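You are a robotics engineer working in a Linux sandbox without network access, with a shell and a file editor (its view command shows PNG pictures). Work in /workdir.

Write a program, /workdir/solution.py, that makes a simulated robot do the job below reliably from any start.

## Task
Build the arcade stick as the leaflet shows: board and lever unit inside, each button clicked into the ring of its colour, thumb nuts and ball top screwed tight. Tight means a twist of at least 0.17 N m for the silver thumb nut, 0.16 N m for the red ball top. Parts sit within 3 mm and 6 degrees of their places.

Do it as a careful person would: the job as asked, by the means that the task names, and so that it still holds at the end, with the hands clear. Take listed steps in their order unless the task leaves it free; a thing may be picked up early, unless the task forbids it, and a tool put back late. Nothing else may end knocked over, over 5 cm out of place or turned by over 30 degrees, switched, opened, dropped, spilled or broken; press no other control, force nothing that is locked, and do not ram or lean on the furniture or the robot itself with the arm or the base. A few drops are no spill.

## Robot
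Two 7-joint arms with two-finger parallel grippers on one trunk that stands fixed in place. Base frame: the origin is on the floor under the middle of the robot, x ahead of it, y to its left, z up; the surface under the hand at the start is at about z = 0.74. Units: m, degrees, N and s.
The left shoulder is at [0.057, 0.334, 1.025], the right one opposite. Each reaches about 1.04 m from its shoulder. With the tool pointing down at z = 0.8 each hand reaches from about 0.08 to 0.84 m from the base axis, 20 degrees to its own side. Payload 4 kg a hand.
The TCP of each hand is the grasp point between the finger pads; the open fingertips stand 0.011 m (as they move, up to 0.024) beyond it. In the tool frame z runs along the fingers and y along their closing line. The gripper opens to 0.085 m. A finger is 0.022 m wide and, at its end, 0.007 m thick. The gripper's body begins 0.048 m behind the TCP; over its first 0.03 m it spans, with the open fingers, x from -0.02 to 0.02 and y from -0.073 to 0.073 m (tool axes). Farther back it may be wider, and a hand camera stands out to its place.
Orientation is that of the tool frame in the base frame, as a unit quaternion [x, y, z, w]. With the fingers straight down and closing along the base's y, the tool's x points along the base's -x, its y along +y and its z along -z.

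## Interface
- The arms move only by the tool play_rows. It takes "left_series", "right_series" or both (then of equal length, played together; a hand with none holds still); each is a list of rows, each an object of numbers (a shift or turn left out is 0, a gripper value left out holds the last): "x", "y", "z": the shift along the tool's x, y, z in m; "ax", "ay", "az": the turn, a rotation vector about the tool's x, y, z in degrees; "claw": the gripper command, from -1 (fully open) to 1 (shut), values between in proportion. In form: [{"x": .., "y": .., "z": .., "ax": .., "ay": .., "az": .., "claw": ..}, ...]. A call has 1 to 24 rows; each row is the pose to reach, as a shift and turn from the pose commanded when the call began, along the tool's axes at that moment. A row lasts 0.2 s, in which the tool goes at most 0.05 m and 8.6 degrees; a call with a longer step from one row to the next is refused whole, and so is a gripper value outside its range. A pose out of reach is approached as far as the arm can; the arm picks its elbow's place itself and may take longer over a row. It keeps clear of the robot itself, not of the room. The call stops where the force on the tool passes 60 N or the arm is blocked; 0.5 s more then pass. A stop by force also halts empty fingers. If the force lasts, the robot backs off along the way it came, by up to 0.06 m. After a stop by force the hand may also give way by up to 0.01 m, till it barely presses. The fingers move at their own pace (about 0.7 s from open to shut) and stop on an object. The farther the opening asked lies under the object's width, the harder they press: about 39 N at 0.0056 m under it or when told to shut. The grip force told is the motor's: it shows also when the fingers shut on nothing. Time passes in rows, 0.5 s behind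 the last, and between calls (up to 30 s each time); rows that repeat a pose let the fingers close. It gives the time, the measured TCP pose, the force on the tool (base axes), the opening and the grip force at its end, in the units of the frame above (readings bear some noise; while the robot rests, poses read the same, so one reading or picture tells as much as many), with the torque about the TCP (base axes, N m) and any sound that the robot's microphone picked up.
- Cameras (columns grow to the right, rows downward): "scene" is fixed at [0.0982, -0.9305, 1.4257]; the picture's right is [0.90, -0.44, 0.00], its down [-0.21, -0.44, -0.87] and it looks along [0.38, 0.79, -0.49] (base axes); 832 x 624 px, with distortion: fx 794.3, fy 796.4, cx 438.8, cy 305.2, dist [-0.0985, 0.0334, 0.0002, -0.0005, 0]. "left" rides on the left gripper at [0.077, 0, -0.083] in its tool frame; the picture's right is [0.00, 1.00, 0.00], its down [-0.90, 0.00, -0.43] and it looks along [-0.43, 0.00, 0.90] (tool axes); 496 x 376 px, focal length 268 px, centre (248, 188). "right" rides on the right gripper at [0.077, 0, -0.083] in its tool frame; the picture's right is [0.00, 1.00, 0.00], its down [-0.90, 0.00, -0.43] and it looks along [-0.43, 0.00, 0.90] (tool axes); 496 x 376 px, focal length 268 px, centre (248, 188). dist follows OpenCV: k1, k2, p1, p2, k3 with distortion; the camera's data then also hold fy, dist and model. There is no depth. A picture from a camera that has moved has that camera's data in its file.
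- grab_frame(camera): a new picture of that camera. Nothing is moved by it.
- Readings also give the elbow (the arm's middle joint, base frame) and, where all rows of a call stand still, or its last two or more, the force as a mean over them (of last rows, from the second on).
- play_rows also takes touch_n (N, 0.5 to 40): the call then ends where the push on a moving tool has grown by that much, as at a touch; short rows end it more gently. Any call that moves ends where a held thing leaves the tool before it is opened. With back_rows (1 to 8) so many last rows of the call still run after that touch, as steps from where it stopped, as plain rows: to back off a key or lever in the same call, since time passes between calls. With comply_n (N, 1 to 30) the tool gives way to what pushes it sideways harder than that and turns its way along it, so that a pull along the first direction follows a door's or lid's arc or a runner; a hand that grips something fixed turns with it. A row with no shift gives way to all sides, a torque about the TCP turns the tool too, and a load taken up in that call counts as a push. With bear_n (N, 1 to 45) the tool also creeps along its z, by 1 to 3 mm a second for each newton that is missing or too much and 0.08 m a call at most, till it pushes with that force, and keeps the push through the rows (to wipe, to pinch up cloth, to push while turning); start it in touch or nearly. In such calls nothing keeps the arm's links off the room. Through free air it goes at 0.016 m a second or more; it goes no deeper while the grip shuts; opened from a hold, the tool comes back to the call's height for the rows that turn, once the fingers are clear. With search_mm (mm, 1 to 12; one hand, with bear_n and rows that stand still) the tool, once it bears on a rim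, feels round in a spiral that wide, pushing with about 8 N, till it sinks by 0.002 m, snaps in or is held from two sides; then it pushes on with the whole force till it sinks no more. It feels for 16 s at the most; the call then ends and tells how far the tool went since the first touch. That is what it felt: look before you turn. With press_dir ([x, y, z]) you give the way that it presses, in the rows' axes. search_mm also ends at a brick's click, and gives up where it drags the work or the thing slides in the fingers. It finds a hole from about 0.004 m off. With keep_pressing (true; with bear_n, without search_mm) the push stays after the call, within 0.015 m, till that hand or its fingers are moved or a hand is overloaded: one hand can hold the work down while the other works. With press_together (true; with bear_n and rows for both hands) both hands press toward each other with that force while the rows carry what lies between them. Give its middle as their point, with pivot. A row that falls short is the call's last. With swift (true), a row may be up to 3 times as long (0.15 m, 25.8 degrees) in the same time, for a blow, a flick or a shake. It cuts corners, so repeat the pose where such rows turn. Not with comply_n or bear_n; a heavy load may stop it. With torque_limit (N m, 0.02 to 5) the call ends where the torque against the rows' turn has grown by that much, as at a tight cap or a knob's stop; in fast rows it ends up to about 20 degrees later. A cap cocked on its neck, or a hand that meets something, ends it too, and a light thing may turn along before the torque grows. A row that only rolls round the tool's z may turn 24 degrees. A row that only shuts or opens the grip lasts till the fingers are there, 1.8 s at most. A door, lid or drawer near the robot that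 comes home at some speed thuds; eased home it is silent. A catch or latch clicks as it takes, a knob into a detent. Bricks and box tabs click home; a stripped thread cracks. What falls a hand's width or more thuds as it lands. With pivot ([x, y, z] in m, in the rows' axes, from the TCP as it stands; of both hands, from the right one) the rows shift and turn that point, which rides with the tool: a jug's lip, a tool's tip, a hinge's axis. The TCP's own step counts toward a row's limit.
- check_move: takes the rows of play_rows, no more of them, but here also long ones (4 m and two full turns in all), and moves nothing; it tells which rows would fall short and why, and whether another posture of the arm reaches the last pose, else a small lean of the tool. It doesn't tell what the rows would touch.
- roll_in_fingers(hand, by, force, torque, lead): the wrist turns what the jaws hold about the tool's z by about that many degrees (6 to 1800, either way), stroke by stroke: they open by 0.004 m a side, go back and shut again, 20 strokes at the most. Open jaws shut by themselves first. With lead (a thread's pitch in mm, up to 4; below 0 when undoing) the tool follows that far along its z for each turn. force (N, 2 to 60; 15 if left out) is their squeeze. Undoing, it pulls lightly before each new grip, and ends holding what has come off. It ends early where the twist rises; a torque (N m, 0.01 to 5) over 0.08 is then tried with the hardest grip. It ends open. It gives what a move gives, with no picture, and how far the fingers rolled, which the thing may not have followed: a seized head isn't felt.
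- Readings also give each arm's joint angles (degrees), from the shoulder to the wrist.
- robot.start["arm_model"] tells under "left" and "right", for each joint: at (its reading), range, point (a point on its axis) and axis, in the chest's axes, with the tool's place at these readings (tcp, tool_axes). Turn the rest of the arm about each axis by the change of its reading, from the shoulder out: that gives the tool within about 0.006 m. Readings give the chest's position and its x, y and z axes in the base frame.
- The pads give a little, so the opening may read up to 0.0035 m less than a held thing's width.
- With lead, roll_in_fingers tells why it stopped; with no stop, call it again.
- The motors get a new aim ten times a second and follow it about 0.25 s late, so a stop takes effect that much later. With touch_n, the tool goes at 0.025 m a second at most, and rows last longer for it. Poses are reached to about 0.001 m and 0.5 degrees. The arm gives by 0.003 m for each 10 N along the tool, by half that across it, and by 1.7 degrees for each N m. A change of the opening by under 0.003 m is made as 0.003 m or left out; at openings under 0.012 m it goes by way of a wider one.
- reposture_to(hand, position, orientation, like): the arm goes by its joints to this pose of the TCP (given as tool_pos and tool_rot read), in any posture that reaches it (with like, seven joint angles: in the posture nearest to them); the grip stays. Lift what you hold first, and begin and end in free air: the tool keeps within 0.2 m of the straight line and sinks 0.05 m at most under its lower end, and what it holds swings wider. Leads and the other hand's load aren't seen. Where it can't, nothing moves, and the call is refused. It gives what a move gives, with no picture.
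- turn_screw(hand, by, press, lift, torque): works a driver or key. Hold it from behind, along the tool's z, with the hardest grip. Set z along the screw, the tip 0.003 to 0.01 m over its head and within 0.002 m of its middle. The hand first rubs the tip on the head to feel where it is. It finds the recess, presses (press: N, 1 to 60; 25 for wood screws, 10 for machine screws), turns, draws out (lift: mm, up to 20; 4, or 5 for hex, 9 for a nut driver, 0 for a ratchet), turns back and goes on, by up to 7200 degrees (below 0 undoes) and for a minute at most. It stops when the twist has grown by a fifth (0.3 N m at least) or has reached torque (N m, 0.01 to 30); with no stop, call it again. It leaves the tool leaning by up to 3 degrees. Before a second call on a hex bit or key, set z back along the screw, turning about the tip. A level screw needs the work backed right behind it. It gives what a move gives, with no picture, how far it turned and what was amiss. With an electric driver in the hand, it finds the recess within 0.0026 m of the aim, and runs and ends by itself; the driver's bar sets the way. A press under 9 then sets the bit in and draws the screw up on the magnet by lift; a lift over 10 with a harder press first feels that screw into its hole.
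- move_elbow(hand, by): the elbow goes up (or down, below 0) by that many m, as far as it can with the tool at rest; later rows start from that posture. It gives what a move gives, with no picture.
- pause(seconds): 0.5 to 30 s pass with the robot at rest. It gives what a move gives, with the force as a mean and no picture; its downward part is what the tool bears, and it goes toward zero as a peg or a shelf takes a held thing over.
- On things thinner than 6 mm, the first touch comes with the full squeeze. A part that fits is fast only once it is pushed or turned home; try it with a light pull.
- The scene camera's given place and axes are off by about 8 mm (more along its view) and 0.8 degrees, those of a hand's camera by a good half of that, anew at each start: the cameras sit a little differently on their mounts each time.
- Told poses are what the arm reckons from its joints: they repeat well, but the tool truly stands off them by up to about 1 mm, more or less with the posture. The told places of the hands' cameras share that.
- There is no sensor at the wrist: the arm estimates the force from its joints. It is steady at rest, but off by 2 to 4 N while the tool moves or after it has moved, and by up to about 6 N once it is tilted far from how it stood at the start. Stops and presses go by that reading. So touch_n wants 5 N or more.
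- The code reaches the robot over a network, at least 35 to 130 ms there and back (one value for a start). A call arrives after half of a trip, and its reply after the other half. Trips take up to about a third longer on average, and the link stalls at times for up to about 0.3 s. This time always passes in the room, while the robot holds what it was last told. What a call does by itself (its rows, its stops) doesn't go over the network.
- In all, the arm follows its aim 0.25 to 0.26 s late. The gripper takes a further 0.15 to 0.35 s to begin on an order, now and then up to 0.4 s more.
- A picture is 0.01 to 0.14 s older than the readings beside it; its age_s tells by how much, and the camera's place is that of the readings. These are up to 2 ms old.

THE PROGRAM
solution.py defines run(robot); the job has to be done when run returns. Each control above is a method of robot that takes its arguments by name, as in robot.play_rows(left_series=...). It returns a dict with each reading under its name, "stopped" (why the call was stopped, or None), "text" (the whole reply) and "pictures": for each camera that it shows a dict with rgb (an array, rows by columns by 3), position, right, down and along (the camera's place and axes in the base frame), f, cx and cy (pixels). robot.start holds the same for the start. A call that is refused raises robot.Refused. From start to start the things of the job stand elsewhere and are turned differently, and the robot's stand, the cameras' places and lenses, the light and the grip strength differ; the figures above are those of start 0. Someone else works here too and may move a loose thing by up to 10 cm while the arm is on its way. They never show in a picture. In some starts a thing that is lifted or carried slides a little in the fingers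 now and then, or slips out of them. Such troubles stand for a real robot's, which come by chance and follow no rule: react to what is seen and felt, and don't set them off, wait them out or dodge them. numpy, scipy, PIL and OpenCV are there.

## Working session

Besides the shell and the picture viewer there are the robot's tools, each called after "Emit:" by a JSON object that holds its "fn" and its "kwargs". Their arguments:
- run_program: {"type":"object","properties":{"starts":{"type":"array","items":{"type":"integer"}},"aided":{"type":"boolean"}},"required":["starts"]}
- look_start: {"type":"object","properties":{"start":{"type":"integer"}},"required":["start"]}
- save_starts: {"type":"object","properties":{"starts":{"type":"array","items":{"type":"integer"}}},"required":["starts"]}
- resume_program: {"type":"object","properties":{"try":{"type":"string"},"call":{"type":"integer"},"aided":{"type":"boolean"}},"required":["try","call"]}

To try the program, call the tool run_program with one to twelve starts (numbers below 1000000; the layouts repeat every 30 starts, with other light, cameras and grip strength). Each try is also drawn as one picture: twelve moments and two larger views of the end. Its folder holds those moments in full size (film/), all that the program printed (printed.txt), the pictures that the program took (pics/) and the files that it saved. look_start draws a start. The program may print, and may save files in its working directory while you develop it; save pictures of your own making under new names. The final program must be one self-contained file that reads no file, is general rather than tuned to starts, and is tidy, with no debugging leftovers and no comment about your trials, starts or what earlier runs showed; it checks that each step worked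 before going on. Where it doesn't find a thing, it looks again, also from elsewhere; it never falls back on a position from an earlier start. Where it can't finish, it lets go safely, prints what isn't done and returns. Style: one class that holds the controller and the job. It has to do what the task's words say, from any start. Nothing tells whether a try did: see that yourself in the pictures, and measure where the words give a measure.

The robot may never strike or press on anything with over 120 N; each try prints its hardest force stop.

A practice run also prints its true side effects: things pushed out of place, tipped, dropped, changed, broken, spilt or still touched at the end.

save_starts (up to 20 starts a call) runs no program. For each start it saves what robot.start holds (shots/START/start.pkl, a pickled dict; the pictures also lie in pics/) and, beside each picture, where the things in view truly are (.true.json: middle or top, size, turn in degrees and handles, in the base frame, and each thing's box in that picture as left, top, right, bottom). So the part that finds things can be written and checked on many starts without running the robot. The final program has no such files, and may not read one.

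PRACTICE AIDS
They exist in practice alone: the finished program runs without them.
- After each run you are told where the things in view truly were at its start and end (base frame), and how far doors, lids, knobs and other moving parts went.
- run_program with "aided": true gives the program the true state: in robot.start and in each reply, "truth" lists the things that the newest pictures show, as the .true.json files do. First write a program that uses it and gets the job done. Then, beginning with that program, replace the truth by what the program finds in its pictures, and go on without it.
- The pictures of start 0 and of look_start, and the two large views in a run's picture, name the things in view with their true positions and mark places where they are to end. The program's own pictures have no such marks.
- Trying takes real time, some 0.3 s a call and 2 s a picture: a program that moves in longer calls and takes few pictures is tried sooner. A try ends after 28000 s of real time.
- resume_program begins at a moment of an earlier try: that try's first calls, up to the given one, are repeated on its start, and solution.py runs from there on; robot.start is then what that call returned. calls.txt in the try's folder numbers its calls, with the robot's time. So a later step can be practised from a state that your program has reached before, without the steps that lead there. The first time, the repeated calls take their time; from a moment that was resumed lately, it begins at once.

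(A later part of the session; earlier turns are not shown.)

View /workdir/v/a.png

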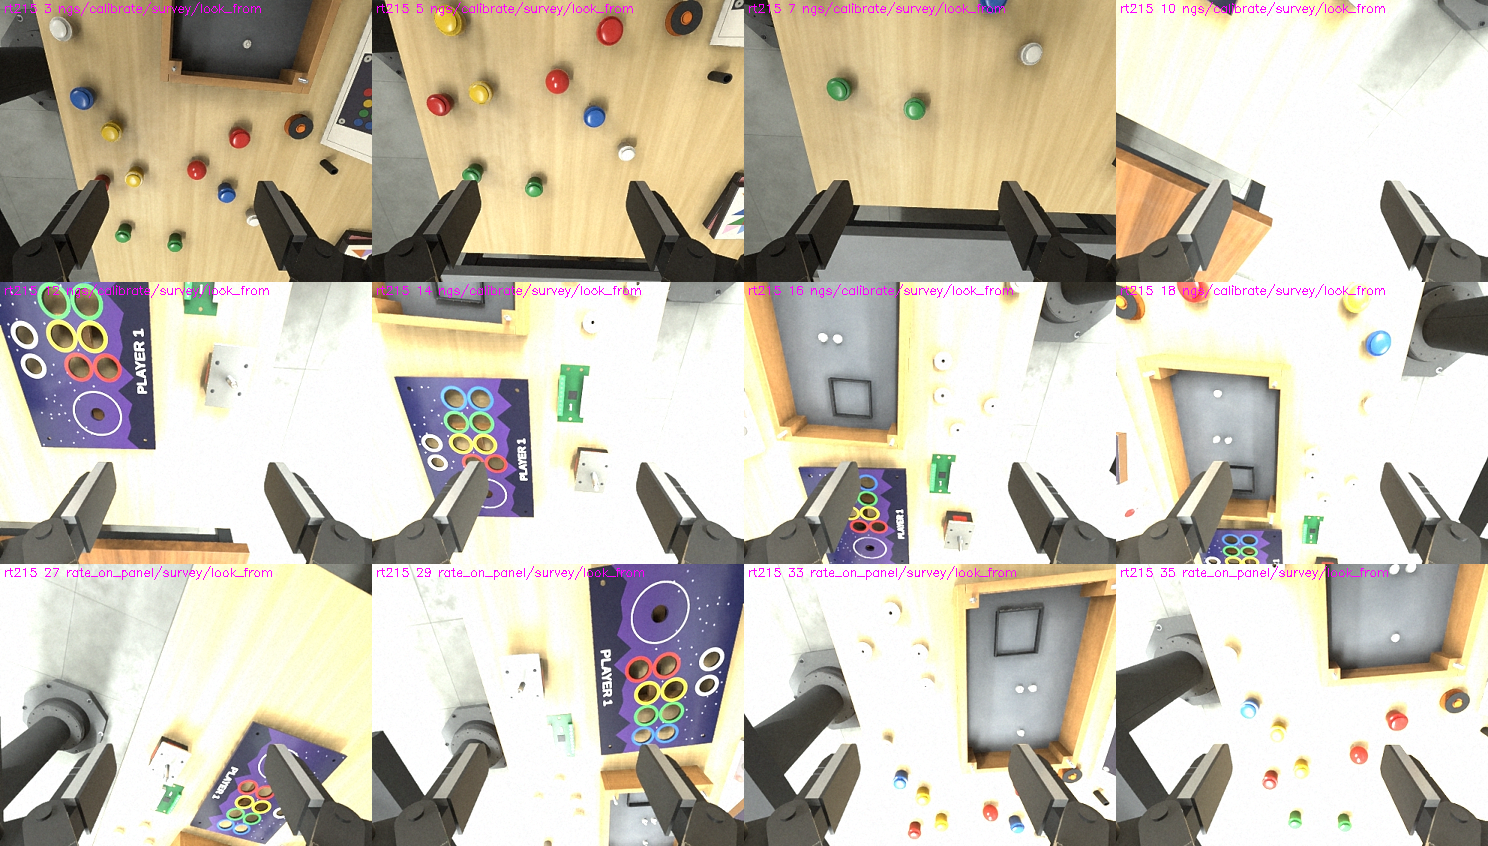

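```bash
cd /workdir && cat src/parts/a_geometry.py src/parts/b_vision.py
```

```text
"""Builds the arcade stick in the order of its leaflet.

The left hand does the assembly; the right hand brings over what the left cannot reach.
Lengths are millimetres, angles degrees and poses 4 x 4 matrices in the base frame.
"""
from contextlib import suppress
from itertools import product
from types import SimpleNamespace

import cv2
import numpy as np
from numpy.linalg import inv, norm
from scipy.spatial.transform import Rotation

# ---------------------------------------------------------------------------- geometry


def turn(vector):
    return Rotation.from_rotvec(vector, degrees=True).as_matrix()


def turn_of(matrix):
    return Rotation.from_matrix(matrix[:3, :3]).as_rotvec(degrees=True)


def frame(position=(0, 0, 0), rotation=np.eye(3)):
    pose = np.eye(4)
    pose[:3, :3], pose[:3, 3] = rotation, position
    return pose


def upright(position, yaw=0.0):
    return frame(position, turn([0, 0, yaw]))


def shifted(pose, shift):
    return frame(shift) @ pose


def raised(pose, height):
    return shifted(pose, (0, 0, height))


def turned(pose, vector, about):
    return frame(about, turn(vector)) @ shifted(pose, -np.asarray(about))


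def pointing_down(position, yaw, lean=0.0):
    """A pose of the tool; lean lifts the side that carries the camera."""
    return frame(position, turn([0, 0, yaw]) @ turn([0, 180 + lean, 0]))


def origin(pose):
    return pose[:3, 3].copy()


def yaw_of(pose):
    return np.degrees(np.arctan2(-pose[0, 1], pose[1, 1]))


def tilt_of(pose):
    return np.degrees(np.arccos(np.clip(pose[2, 2], -1, 1)))


def lean_of(tool):
    return np.degrees(np.arctan2(tool[2, 0], -tool[2, 2]))


def placed(pose, points):
    return np.asarray(points, float) @ pose[:3, :3].T + pose[:3, 3]


def apart(first, second):
    """Level distance between the origins of two poses."""
    return norm(first[:2, 3] - second[:2, 3])


def wrap(angle):
    return (angle + 180) % 360 - 180


def circle(radius, z, x=0.0, y=0.0, count=32):
    angles = np.arange(count) * 2 * np.pi / count
    return np.column_stack([x + radius * np.cos(angles), y + radius * np.sin(angles), np.full(count, z)])


def rectangle(length, width, z, x=0.0, y=0.0):
    corners = ((-1, -1), (1, -1), (1, 1), (-1, 1))
    return np.array([(x + i * length / 2, y + j * width / 2, z) for i, j in corners], float)


def edges(outline, inside=0, spacing=5.0):
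    """Rows of point, tangent and polarity along an outline; inside is 1 if it is brighter, -1 if darker."""
    rows = []
    for start, end in zip(outline, np.roll(outline, -1, axis=0)):
        length = norm(end - start)
        count = max(1, int(length / spacing))
        rows += [[*(start + (end - start) * (k + 0.5) / count), *(end - start) / length, inside] for k in range(count)]
    return np.array(rows)


def block(xs, ys, zs):
    return np.stack(np.meshgrid(xs, ys, zs), -1).reshape(-1, 3).astype(float)


def changed(record, **changes):
    return SimpleNamespace(**{**vars(record), **changes})


# ---------------------------------------------------------------------------- the robot

SHOULDER = {"left": frame((60, 330, 1025)), "right": frame((60, -330, 1025))}
PARKED = {"left": pointing_down((490, 720, 970), 120), "right": pointing_down((400, -640, 970), 180)}
SURVEY = {"left": [pointing_down((x, y, 970), yaw) for x, y, yaw in
                   ((490, 720, 120), (570, 560, 90), (570, 400, 90), (570, 240, 90), (570, 80, 90))],
          "right": [pointing_down((x, y, 970), -90) for x, y in ((620, 20), (640, -130), (620, -280))]}
EASY_REACH, FULL_REACH, WRIST_TO_TCP, FULL_OPENING = 700.0, 730.0, 310.0, 85.0
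PLAIN_POSTURE = [0, 20, 0, 85, 0, 75, 0]
MARGIN = 12


def stretch(hand, tool):
    """Distance from the shoulder to the wrist."""
    return norm(placed(tool, (0, 0, -WRIST_TO_TCP)) - origin(SHOULDER[hand]))


def within_reach(hand, tool):
    """The pose, drawn level toward the shoulder as far as it is out of reach."""
    inward = (origin(SHOULDER[hand]) - origin(tool)) * (1, 1, 0)
    while stretch(hand, tool) > FULL_REACH:
        tool = shifted(tool, inward / norm(inward))
    return tool


def winding(hand, tool):
    """How far the wrist is rolled from its middle, where the camera is on the side away from the shoulder."""
    x, y, _ = origin(tool) - origin(SHOULDER[hand])
    return wrap(yaw_of(tool) - np.degrees(np.arctan2(y, x)) - 180)


def unwound(hand, tool, roll=0):
    """The tool pointing down at the same place, with the wrist rolled that far from its middle."""
    return pointing_down(origin(tool), yaw_of(tool) - winding(hand, tool) + roll)


def workable(hand, tool):
    """Whether the arm can take a pose and rise from it; a hand that leans far has to point away from the shoulder."""
    far, wound, lean = stretch(hand, raised(tool, 30)), abs(winding(hand, tool)), lean_of(tool)
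    return far <= FULL_REACH and (-34 < lean < 38 and wound <= 160 or 0 < lean < 64 and wound < 35 and far > 320)


def backed_off(tool, way):
    """The pose drawn upward between the planes of its finger pads."""
    up = np.array([0, 0, 1]) - tool[:3, 1] * tool[2, 1]
    return shifted(tool, way * up / norm(up))


def tip_reach(opening):
    """How far the fingertips stand beyond the TCP."""
    return np.sqrt(58.0 ** 2 - (opening / 2 - 5) ** 2) - 33.7


def finger_faces(opening):
    """The lower faces of the stepped fingers in the tool frame."""
    return [rectangle(width, thickness, tip_reach(opening) - back, y=side * (opening + thickness) / 2)
            for side in (-1, 1) for width, thickness, back in ((22, 8, 0), (22, 18, 15), (40, 34, 38))]


def hand_faces(opening):
    return finger_faces(opening) + [rectangle(40, 100, -48), rectangle(64, 48, -66, 72), rectangle(84, 100, -78),
                                    rectangle(84, 84, -125), rectangle(84, 84, -175)]


def surroundings(faces):
    """Points on and around level rectangular faces, and how far beside its face each lies."""
    points, gaps = [], []
    for face in faces:
        low, high = face.min(axis=0), face.max(axis=0)
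        points.append(block(*(np.arange(low[k] - MARGIN, high[k] + MARGIN + 1, 2) for k in (0, 1)), [low[2]]))
        gaps.append(norm(points[-1] - np.clip(points[-1], low, high), axis=1))
    return np.vstack(points), np.concatenate(gaps)


# ---------------------------------------------------------------------------- the things

TABLE = 740.0
MAP_CORNER, MAP_SIZE = np.array([150.0, -650.0]), (950, 1700)
CASE_RIM, PANEL_TOP, REST_HEIGHT = 51.6, 5.0, 22.0
TIGHT = 0.2  # N m: what the task asks, and a reserve for the noise of the reading
LEAST_THREAD = 2.8  # a nut or ball that binds sooner is not down yet
ANY_TILT = (0, 40, 90, 180)
STUDS = [(-123, 78), (123, 78), (123, -78), (-123, -78)]
PEGS = [(7, 24), (7, 4), (89, 14)]
SHAFT = (-78, -8)
RINGS = [("white", -8, 68), ("white", 31, 68),
         ("red", -8, 6), ("yellow", 31, 20), ("green", 70, 20), ("blue", 109, 16),
         ("red", -8, -33), ("yellow", 31, -19), ("green", 70, -19), ("blue", 109, -23)]

# Each step names the part, the thing that it goes on and its place on that thing.
LEAFLET = ([("board", "case", (48, 14, 15)), ("lever", "case", (*SHAFT, 10.3)), ("panel", "case", (0, 0, CASE_RIM))]
           + [("nut", "panel", (*stud, PANEL_TOP + 0.4)) for stud in STUDS]
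           + [(f"{colour} button", "panel", (x, y, PANEL_TOP - 20)) for colour, x, y in RINGS]
           + [("cover", "panel", (*SHAFT, 0)), ("washer", "cover", (0, 0, PANEL_TOP)), ("ball", "cover", (0, 0, 29))])


def grip(width, height, depth, x=0.0, y=0.0, yaw=0.0, slack=14.0, cost=0.0, roll=0.0):
    """Where the pads hold a part, by what depth the fingertips pass that point, and how far they open for it."""
    return SimpleNamespace(width=width, point=(x, y, height), depth=depth, yaw=yaw, roll=roll, opening=width + slack,
                           cost=cost)


def model(solids, marks=(), undermarks=(), **details):
    """A thing in its own frame, whose origin is under its middle.

    Shape: solids are outlines filled downward. Loose, it stands foot above the table; fallen, it has one of its tilts.
    Looks: marks and undermarks are the edges on its top and its underside; the points of hull span its silhouette,
    whose polarity is inside. At the height face it shows patches (colour, sign, outlines, cut-outs), which repeat
    after the turn symmetry.
    Handling: it is taken by one of its grips, and lean is the most that the hand may lean to fit it. It meets its
    place at entry over the seat, is eased in with a sway that wide, and is let go or screwed from release.
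    """
    marks, undermarks = (np.vstack([np.zeros((0, 7)), *rows]) for rows in (marks, undermarks))
    return changed(SimpleNamespace(solids=solids, marks=marks, undermarks=undermarks, foot=0, tilts=(0, 15), hull=None,
                                   inside=0, face=0, symmetry=0, lean=0, sway=1.2, pitch=0), **details)


def round_model(colour, profile, cutouts=(), **details):
    radius = max(r for r, _ in profile)
    around = [circle(radius + 8, 0)], [circle(radius + 3, 0)]
    patches = 2 * [(colour, 1, [circle(0.85 * radius, 0)], cutouts)] + [(colour, -1, *around), ("table", 1, *around)]
    solids = [circle(r, z) for r, z in profile]
    return model(solids, radius=radius, patches=patches, hull=np.vstack(solids), **details)


def button_model(colour, rim):
    profile = [(rim - 4.3, 0), (rim - 2, 3.3), (rim, 20.5), (rim, 23), (rim - 4, 28.3), (5, 30)]
    return round_model(colour, profile, marks=[edges(circle(rim - 4, 28.3))], face=21,
                       undermarks=[edges(circle(*profile[0]))], tilts=ANY_TILT,
                       grips=[grip(2 * rim, 22, 6)], lean=20, entry=20, release=11, sway=0)


def pads_model(opening):
    """The outline of the two finger pads as the hand's own camera sees it, in the tool frame."""
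    half, tip = opening / 2, tip_reach(opening)
    lines = np.array([[(-10.7, half, tip - 6), (-10.7, half, tip - 28)], [(6, half, tip), (-6, half, tip)],
                      [(10.45, half + 1, tip - 0.85), (10.45, half + 4, tip - 0.85)]])
    rows = [[*point, *(end - start) / norm(end - start), -side]
            for side in (-1, 1) for start, end in lines * (1, side, 1) for point in np.linspace(start, end, 10)]
    return model([], undermarks=rows)


MODELS = {
    "case": model(
        [rectangle(280, 10, CASE_RIM, y=y) for y in (-90, 90)] + [rectangle(10, 190, CASE_RIM, x) for x in (-135, 135)]
        + [rectangle(280, 190, 10), rectangle(60, 60, 16, *SHAFT)] + [circle(2.5, 68, *stud) for stud in STUDS]
        + [rectangle(26, 26, CASE_RIM, *stud) for stud in STUDS],
        marks=[edges(rectangle(280, 190, CASE_RIM)), edges(rectangle(260, 170, CASE_RIM), -1)]
        + [edges(circle(5, 15, *peg), 1) for peg in PEGS],
        face=CASE_RIM, symmetry=180,
        patches=[("wood", 1, [rectangle(280, 190, 0)], [rectangle(260, 170, 0)]),
                 ("wood", -1, [rectangle(304, 214, 0)], [rectangle(284, 194, 0)]),
                 ("table", -1, [rectangle(240, 150, 0)], [])]),
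    "panel": model(
        [rectangle(280, 190, PANEL_TOP)], foot=REST_HEIGHT,
        marks=[edges(circle((12 if colour == "white" else 15) + out, PANEL_TOP, x, y), inside)
               for colour, x, y in RINGS for out, inside in ((4, 1), (0, -1))]
        + [edges(circle(35.6 + 0.9 * inside, PANEL_TOP, *SHAFT, 48), inside) for inside in (1, -1)],
        hull=block((-140, 140), (-95, 95), (0, PANEL_TOP)), inside=-1, face=PANEL_TOP, symmetry=360,
        patches=[(colour, 1, [circle(20, 0, x, y)], [circle(14, 0, x, y)]) for colour, x, y in RINGS[2:]]
        + [("purple", 1, [rectangle(280, 190, 0)], [rectangle(160, 95, 0, 50, -5)]),
           ("purple", -1, [rectangle(304, 214, 0)], [rectangle(284, 194, 0)])] * 2,
        grips=[grip(9, 2.5, depth, -8, -13.5, 180, 23, cost) for depth, cost in ((11.5, 0), (1, 20))],
        entry=16.4, release=1.5),
    "board": model(
        [rectangle(96, 45, 1.6)] + [rectangle(62, 8, 10.6, 1.2, y) for y in (-18.5, 18.5)],
        marks=[edges(rectangle(96, 45, 1.6), 0, 3)]
        + [edges(rectangle(62, 8, 10.6, 1.2, y), 0, 3) for y in (-18.5, 18.5)]
        + [edges(circle(2.2, 1.6, x - 48, y - 14, 12)) for x, y in PEGS],
        undermarks=[edges(rectangle(96, 45, 0), 0, 3)] + [edges(circle(2.2, 0, x - 48, y - 14, 12)) for x, y in PEGS],
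        face=5.0, symmetry=360, tilts=(0, 20, 180),
        patches=[("green", 1, [rectangle(96, 45, 0)], [rectangle(64, 10, 0, 1.2, 18.5)]),
                 ("green", -1, [rectangle(112, 61, 0)], [rectangle(100, 49, 0)])] * 2
        + [("pale", 1, [rectangle(62, 8, 0, 1.2, 18.5)], [])],
        grips=[grip(45, 6, 4, yaw=yaw) for yaw in (0, 180)]
        + [grip(8, 7, 3.5, *place, slack=9, cost=6 + abs(place[0]) / 9)
           for place in block((-18, 0, 18), (-18.5, 18.5), (0, 180))], entry=8, release=1),
    "lever": model(
        [rectangle(54, 84, 41.2), circle(4.5, 69), circle(3, 80)],
        marks=[edges(rectangle(54, 84, 41.2), 0, 3)]
        + [edges(circle(2.8, 41.2, x, y, 12), -1) for x in (-19, 19) for y in (-19, 19)],
        face=41.2, symmetry=180,
        patches=[("pale", 1, [rectangle(52, 82, 0)], []),
                 ("pale", -1, [rectangle(78, 108, 0)], [rectangle(58, 88, 0)])],
        grips=[grip(54, 36, 8, yaw=yaw) for yaw in (90, 270)], entry=5.7, release=0.7),
    **{f"{colour} button": button_model(colour, 16.5) for colour in ("red", "yellow", "green", "blue")},
    "white button": button_model("pale", 13.6),
    "nut": round_model("pale", [(12.5, 4), (12.5, 12.7)],
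                       marks=[edges(circle(12.5, 12.7)), edges(circle(2.6, 12.7, count=16), -1)], face=12.7,
                       undermarks=[edges(circle(radius, z, count=count))
                                   for radius, z, count in ((12.5, 4, 24), (6, 0, 8), (2.6, 0, 16))],
                       tilts=ANY_TILT, grips=[grip(25, 8.5, 4.5)], entry=11, release=4.5, pitch=0.8),
    "cover": round_model("dark", [(7, 0), (7, 28.6)], inside=-1, face=14, tilts=(0, 90),
                         grips=[grip(14, 22, 6)], lean=20, entry=27.7, release=2),
    "washer": round_model("dark", [(19, 0), (19, 2)], [circle(9, 0)], marks=[edges(circle(7.4, 2, count=16))],
                          foot=13, face=2, grips=[grip(38, 1, 3.5)], lean=35, entry=23.5, release=5, sway=2),
    "ball": round_model("red", [(17.1 * np.cos(angle), 15.9 + 17.1 * np.sin(angle))
                                for angle in np.radians(np.arange(-60, 81, 10))], face=16, tilts=[0],
                        grips=[grip(34.5, 16, 10)], entry=9.4, release=3.4, pitch=1.0),
    "spool": model([circle(20, 5), circle(10, 13), circle(6, 19)]),
    "rest": model([rectangle(14, 104, REST_HEIGHT, x) for x in (-70, 70)] + [rectangle(140, 14, 8)]),
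    "leaflet": model([rectangle(10, 440, 1.45 * (x + 5), x) for x in range(5, 200, 10)], symmetry=360,
                     patches=[("table", -1, [rectangle(40, 400, 0, 24)], []),
< truncated lines 314-368 >
... 2] > 4.6)], axis=0)


def colour_masks(rgb, table_tone):
    """Which pixels show each colour, with the oak of the table as the white balance."""
    red, yellow, light = np.moveaxis(tones(rgb) - table_tone + (0.13, 0.29, 0), -1, 0)
    strength, hue = np.hypot(red, yellow), np.degrees(np.arctan2(yellow, red))

    def coloured(middle, spread, least):
        return (abs(wrap(hue - middle)) < spread) & (strength > least) & (light > -1.9)

    return {"table": (abs(red - 0.11) < 0.09) & (abs(yellow - 0.29) < 0.12) & (light > -1.2),
            "wood": coloured(56, 12, 0.35) & (red > 0.2), "red": coloured(3, 24, 0.3), "yellow": coloured(88, 16, 0.5),
            "green": coloured(148, 28, 0.25), "blue": coloured(228, 22, 0.3), "purple": coloured(285, 35, 0.14),
            "pale": (strength < 0.15) & (light > -0.8), "dark": (strength < 0.2) & (light < -0.3) | (light < -1.3)}


def project(view, points):
    local = placed(inv(view.camera), points)
    return local[..., :2] / np.maximum(local[..., 2:], 1.0) * view.focal + view.centre


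def sample(image, pixels):
    pixels = pixels.astype(np.float32)
    return cv2.remap(image, pixels[..., 0], pixels[..., 1], cv2.INTER_CUBIC, borderMode=cv2.BORDER_REPLICATE)


def fill(image, outline, value):
    hull = cv2.convexHull(np.clip(np.round(outline[:, :2] * 8), -1e5, 1e5).astype(np.int32))
    cv2.fillConvexPoly(image, hull, float(value), shift=3)


def lookup(image, points):
    """The values of an image at the nearest pixels, 0 outside it."""
    cells = np.round(points[..., :2]).astype(int)
    inside = np.clip(cells, 0, np.array(image.shape[::-1]) - 1)
    return image[inside[..., 1], inside[..., 0]] * (cells == inside).all(axis=-1)


def on_map(image, points):
    return lookup(image, points[..., :2] - MAP_CORNER)


def without(view, things):
    """The view with these things blanked out."""
    clear = view.clear.copy()
    for each in things:
        for outline in each.shape.solids:
            fill(clear, project(view, placed(each.pose, np.vstack([outline, outline * (1, 1, 0)]))), 0)
    return changed(view, clear=cv2.erode(clear, np.ones((5, 5), np.uint8)))


def map_to_picture(view, height, cell):
    """The homography from a map of the level plane at that height to the picture."""
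    plane = np.array([[cell, 0, MAP_CORNER[0]], [0, cell, MAP_CORNER[1]], [0, 0, height], [0, 0, 1]])
    lens = np.array([[view.focal, 0, view.centre[0]], [0, view.focal, view.centre[1]], [0, 0, 1]])
    return lens @ (inv(view.camera) @ plane)[:3]


def confined(view, table_top):
    """The view with all that lies beside the table blanked out."""
    table = cv2.warpPerspective(np.uint8(table_top), map_to_picture(view, TABLE, 1), view.clear.shape[::-1])
    return changed(view, clear=view.clear * table)


def from_above(views, colour, height, cell):
    """A map of the level plane at that height: 1 where it shows the colour, -1 where not, 0 where unseen."""
    size, total = (MAP_SIZE[0] // cell, MAP_SIZE[1] // cell), 0
    for view in views:
        votes = np.dstack([view.clear * (2.0 * view.masks[colour] - 1), view.clear]).astype(np.float32)
        total += cv2.warpPerspective(votes, inv(map_to_picture(view, height, cell)), size)
    return total[..., 0] / np.maximum(total[..., 1], 1)


def match_patches(views, shape, foot, least, unseen=0, cell=2):
    """Scores and poses, best first, at which the views show the colour patches of a thing."""
    half = int(max(norm(patch[2][0], axis=1).max() for patch in shape.patches) / cell) + 1
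    maps = {colour: from_above(views, colour, foot + shape.face, cell) for colour in {p[0] for p in shape.patches}}
    left, top, width, height = cv2.boundingRect(np.uint8(next(iter(maps.values())) != 0))
    maps = {colour: np.where(votes == 0, unseen, votes)[top:top + height, left:left + width]
            for colour, votes in maps.items()}
    best, best_yaw = np.full((height, width), -1, np.float32), np.zeros((height, width))
    for yaw in range(0, max(shape.symmetry, 1), 3):
        kernels = dict.fromkeys(maps, 0)
        for colour, sign, outlines, cutouts in shape.patches:
            patch = np.zeros((2 * half + 1,) * 2, np.float32)
            for value, group in ((1, outlines), (0, cutouts)):
                for outline in group:
                    fill(patch, outline @ turn([0, 0, -yaw]) / cell + half, value)
            kernels[colour] += sign * patch / patch.sum() / len(shape.patches)
        score = sum(cv2.filter2D(maps[colour], -1, kernels[colour], borderType=cv2.BORDER_CONSTANT) for colour in maps)
        best_yaw[score > best] = yaw
        best = np.maximum(best, score)
    found = []
    while best.size and best.max() > least and len(found) < 12:
        row, column = np.unravel_index(best.argmax(), best.shape)
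        spot = MAP_CORNER + cell * np.array([left + column, top + row])
        found.append((best[row, column], upright((*spot, foot), best_yaw[row, column])))
        cv2.circle(best, (int(column), int(row)), half, -1, -1)
    return found


def in_sight(view, points, relief):
    """Which points are in the picture and hidden neither by the hand nor by what stands on the table."""
    seen = lookup(view.clear, project(view, points)) > 0
    if relief is not None:
        rays = origin(view.camera) - points
        path = points[:, None] + rays[:, None] / rays[:, None, 2:] * np.arange(1.0, 80.0, 2.0)[:, None]
        seen &= (on_map(relief, path) < path[..., 2]).all(axis=1)
    return seen


def expected_edges(view, shape, pose):
    """Points, tangents and polarities of the edges that a thing shows to the view."""
    rows = shape.marks if origin(inv(pose) @ view.camera)[2] > shape.face else shape.undermarks
    if shape.hull is not None:
        pixels = np.float32(project(view, placed(pose, shape.hull)))
        corners = cv2.convexHull(pixels, clockwise=True, returnPoints=False)
        rows = np.vstack([rows, edges(shape.hull[corners.ravel()], shape.inside, 3)])
    return placed(pose, rows[:, :3]), rows[:, 3:6] @ pose[:3, :3].T, rows[:, 6]


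def find_edges(view, points, tangents, inside, reach):
    """Normals of the expected edges, and the offset along them and contrast of the edge that the picture shows."""
    pixels = project(view, points)
    along = project(view, points + 0.1 * tangents) - pixels
    normals = along[:, ::-1] * (-1, 1) / np.maximum(norm(along, axis=1, keepdims=True), 1e-9)
    steps = np.arange(-reach - 1, reach + 1.01, 0.5)
    profile = sample(view.image, pixels[:, None] + normals[:, None] * steps[:, None])
    change = profile[:, 2:] - profile[:, :-2]
    contrast = norm(change, axis=2) * (change.sum(axis=2) * inside[:, None] <= 0)
    before, at, after = contrast[:, :-2], contrast[:, 1:-1], contrast[:, 2:]
    peaks = at * ((at >= before) & (at >= after))
    best = np.arange(len(points)), np.argmax(peaks / (1 + (steps[2:-2] / reach) ** 2), axis=1)
    bend = np.minimum(before[best] - 2 * at[best] + after[best], -1e-6)
    offsets = steps[2:-2][best[1]] + np.clip(0.25 * (before[best] - after[best]) / bend, -0.25, 0.25)
    return normals, offsets, peaks[best]


def fit_edges(views, shape, pose, freedom, relief=None, reaches=MIDDLING, mount_freedom=(0,) * 6):
    """Moves a pose until the model's edges lie on those in the views.

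    freedom is how far each of its shifts and turns may be off, mount_freedom the same for the camera on the hand.
    The result holds the pose, the change of the mount, how many edge points were in sight and the share of them met.
    """
    scale = np.array([*freedom, *mount_freedom], float)
    result = SimpleNamespace(pose=pose, mount=np.eye(4), seen=0, support=0.0)
    gone = np.zeros(12)
    for reach in reaches:
        slopes, misses, contrasts = [], [], []
        for view in views:
            view = changed(view, camera=view.camera @ result.mount)
            points, tangents, inside = expected_edges(view, shape, result.pose)
            seen = in_sight(view, points, relief)
            if not seen.any():
                continue
            points = points[seen]
            normals, offsets, contrast = find_edges(view, points, tangents[seen], inside[seen], reach)
            local = placed(inv(view.camera), points)
            depth = local[:, 2:]
            pull = np.column_stack([normals, -(normals * local[:, :2] / depth).sum(axis=1)]) * view.focal / depth
            push = pull @ view.camera[:3, :3].T
            slopes.append(np.hstack([push, np.radians(np.cross(points - origin(result.pose), push)),
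                                     -pull, -np.radians(np.cross(local, pull))]) * scale)
            misses.append(offsets)
            contrasts.append(contrast)
        if not slopes:
            return SimpleNamespace(pose=pose, mount=np.eye(4), seen=0, support=0.0)
        slopes, misses, met = np.vstack(slopes), np.concatenate(misses), np.concatenate(contrasts) > 5
        step = np.zeros(12)
        for spread in np.linspace(0.8, 0.2, 8) * reach:
            weighted = slopes.T * met / (1 + ((misses - slopes @ step) / spread) ** 2)
            step = np.linalg.solve(weighted @ slopes + np.eye(12), weighted @ misses - gone)
        gone += step
        change = step * scale
        result.pose = shifted(turned(result.pose, change[3:6], origin(result.pose)), change[:3])
        result.mount = result.mount @ frame(change[6:9], turn(change[9:]))
        result.seen, result.support = len(met), np.mean(met & (abs(misses - slopes @ step) < 0.9))
    return result


def mount_from_pads(views):
    """The shift of a hand's camera from its told place, from where it sees the fingers against a bright ground."""
    view = changed(views[0], image=np.minimum(np.max([view.image for view in views], axis=0), 127),
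                   clear=np.ones_like(views[0].clear), camera=views[0].told)
    return fit_edges([view], pads_model(view.opening), view.tool, (0,) * 6, None, (24, 20, 16, 10, 6, 4, 3, 2, 2),
                     (5, 5, 8, 0, 0, 0)).mount


def find_large(views, kind, foot):
    """The best fit of a large thing standing at that height, or None."""
    shape, fits = MODELS[kind], []
    matches = match_patches(views, shape, foot, 0.25)
    for pose in [pose for score, pose in matches[:4] if score > 0.6 * matches[0][0]]:
        for start in [pose @ upright((step, 0, 0), yaw) for step in (0, -11, 11) for yaw in (0, 180)]:
            fits.append(fit_edges(views, shape, start, (5, 5, 0, 0, 0, 3), relief_of([thing(kind, start)])))
    return max((fit for fit in fits if fit.seen > 80 and fit.support > 0.55), key=lambda fit: fit.support, default=None)


def evidence(fit):
    return fit.seen * (fit.support - 0.5)


def likely_spots(views, shape, relief):
    """Poses on the table or on other things, best first, at which the views show the colours of a part."""
    matches = [match for height in (0, 20, 40, 57) for match in match_patches(views, shape, TABLE + height, -0.4, -1)]
    spots = []
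    for _, pose in sorted(matches, key=lambda match: -match[0]):
        borne = abs(pose[2, 3] - on_map(relief, origin(pose))) < 16 + size_of(shape) / 3
        if borne and all(apart(pose, other) > 20 for other in spots):
            spots.append(pose)
    return spots[:10]


def fit_fallen(views, shape, spot, relief):
    """The best fit of a part that lies about that spot, tipped any way."""
    middle = (0, 0, np.vstack(shape.solids)[:, 2].max() / 2)
    tips = np.vstack([circle(tilt, 0, count=1 if tilt in (0, 180) else 4 if tilt < 30 else 8) for tilt in shape.tilts])
    starts = [upright(placed(spot, middle), yaw_of(spot) + yaw) @ inv(frame(middle, turn(tip)))
              for yaw in range(0, max(shape.symmetry, 1), 180) for tip in tips]
    freedom = (5, 5, 5) + (10 * tips.any(),) * 3
    return max((fit_edges(views, shape, start, freedom, relief, FAR) for start in [spot, *starts]), key=evidence)


def settled(views, shape, fit, relief):
    """The pose of a part, made level if it nearly is, and whether it lies otherwise than a loose one stands."""
    tilt, level = tilt_of(fit.pose), upright(origin(fit.pose), yaw_of(fit.pose))
    standing = fit_edges(views, shape, raised(level, TABLE + shape.foot - level[2, 3]), (4, 4, 0, 0, 0, 2), relief)
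    if tilt < 20 and standing.support > fit.support - 0.12:
        return standing.pose, False
    return level if size_of(shape) * np.radians(tilt) < 2 else fit.pose, True


def right_way_round(view, pose, relief):
    """The board's pose, turned by half if the view shows its white and its green strip swapped."""
    whiteness = 1.0 * view.masks["pale"] - view.masks["green"]
    white, green = (lookup(whiteness, project(view, strip)) @ in_sight(view, strip, relief) for strip in
                    (placed(pose, block(range(-28, 30, 2), (y - 2, y + 2), [10.6])) for y in (18.5, -18.5)))
    return pose @ upright((0, 0, 0), 180 * (green > white + 15))


def looks_like(view, kind, pose):
    """Tells parts of one colour and size apart: a nut has a dark bore, and a ball lacks the edge of a button's cap."""
    if kind in ("nut", "white button"):
        bore, top = (sample(view.image, project(view, placed(pose, circle(r, 12.7)))[None]).mean(axis=2)
                     for r in (1, 7))
        return (bore.min() < 0.8 * np.median(top)) == (kind == "nut")
    if kind in ("ball", "red button"):
        cap = MODELS["red button"].marks
        contrast = find_edges(view, placed(pose, cap[:, :3]), cap[:, 3:6], cap[:, 6], 1.5)[2]
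        return (np.percentile(contrast, 25) < 8) == (kind == "ball")
    return True


def find_round(view):
    """The round parts that the view shows standing on the table; quality is their lead over any other reading."""
    candidates = []
    for kind in ROUND:
        shape = MODELS[kind]
        for score, pose in match_patches([view], shape, TABLE + shape.foot, 0.35):
            away = (origin(pose) - origin(view.camera)) * (1, 1, 0) / apart(pose, view.camera)
            fit = max((fit_edges([view], shape, shifted(pose, step * away), (4, 4, 0, 0, 0, 0)) for step in (0, -6, 6)),
                      key=lambda fit: fit.support)
            whole = fit.seen > 0.7 * len(expected_edges(view, shape, fit.pose)[0])
            quality = score + fit.support - 0.3 * (not looks_like(view, kind, fit.pose)) - 0.2 * (kind == "ball")
            if whole and fit.support > 0.55:
                candidates.append(thing(kind, fit.pose, quality))
    found = []
    for part in candidates:
        rivals = [other.quality for other in candidates
                  if overlap(part, other) and (other.kind != part.kind or other.quality > part.quality)]
        nearness = min(1, 260 / norm(origin(part.pose) - origin(view.camera))) ** 3
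        found.append(changed(part, quality=nearness * (part.quality - max([1.25, *rivals]))))
    return [part for part in found if part.quality > 0]


def overlap(part, other):
    return apart(part.pose, other.pose) < part.shape.radius + other.shape.radius - 3
```

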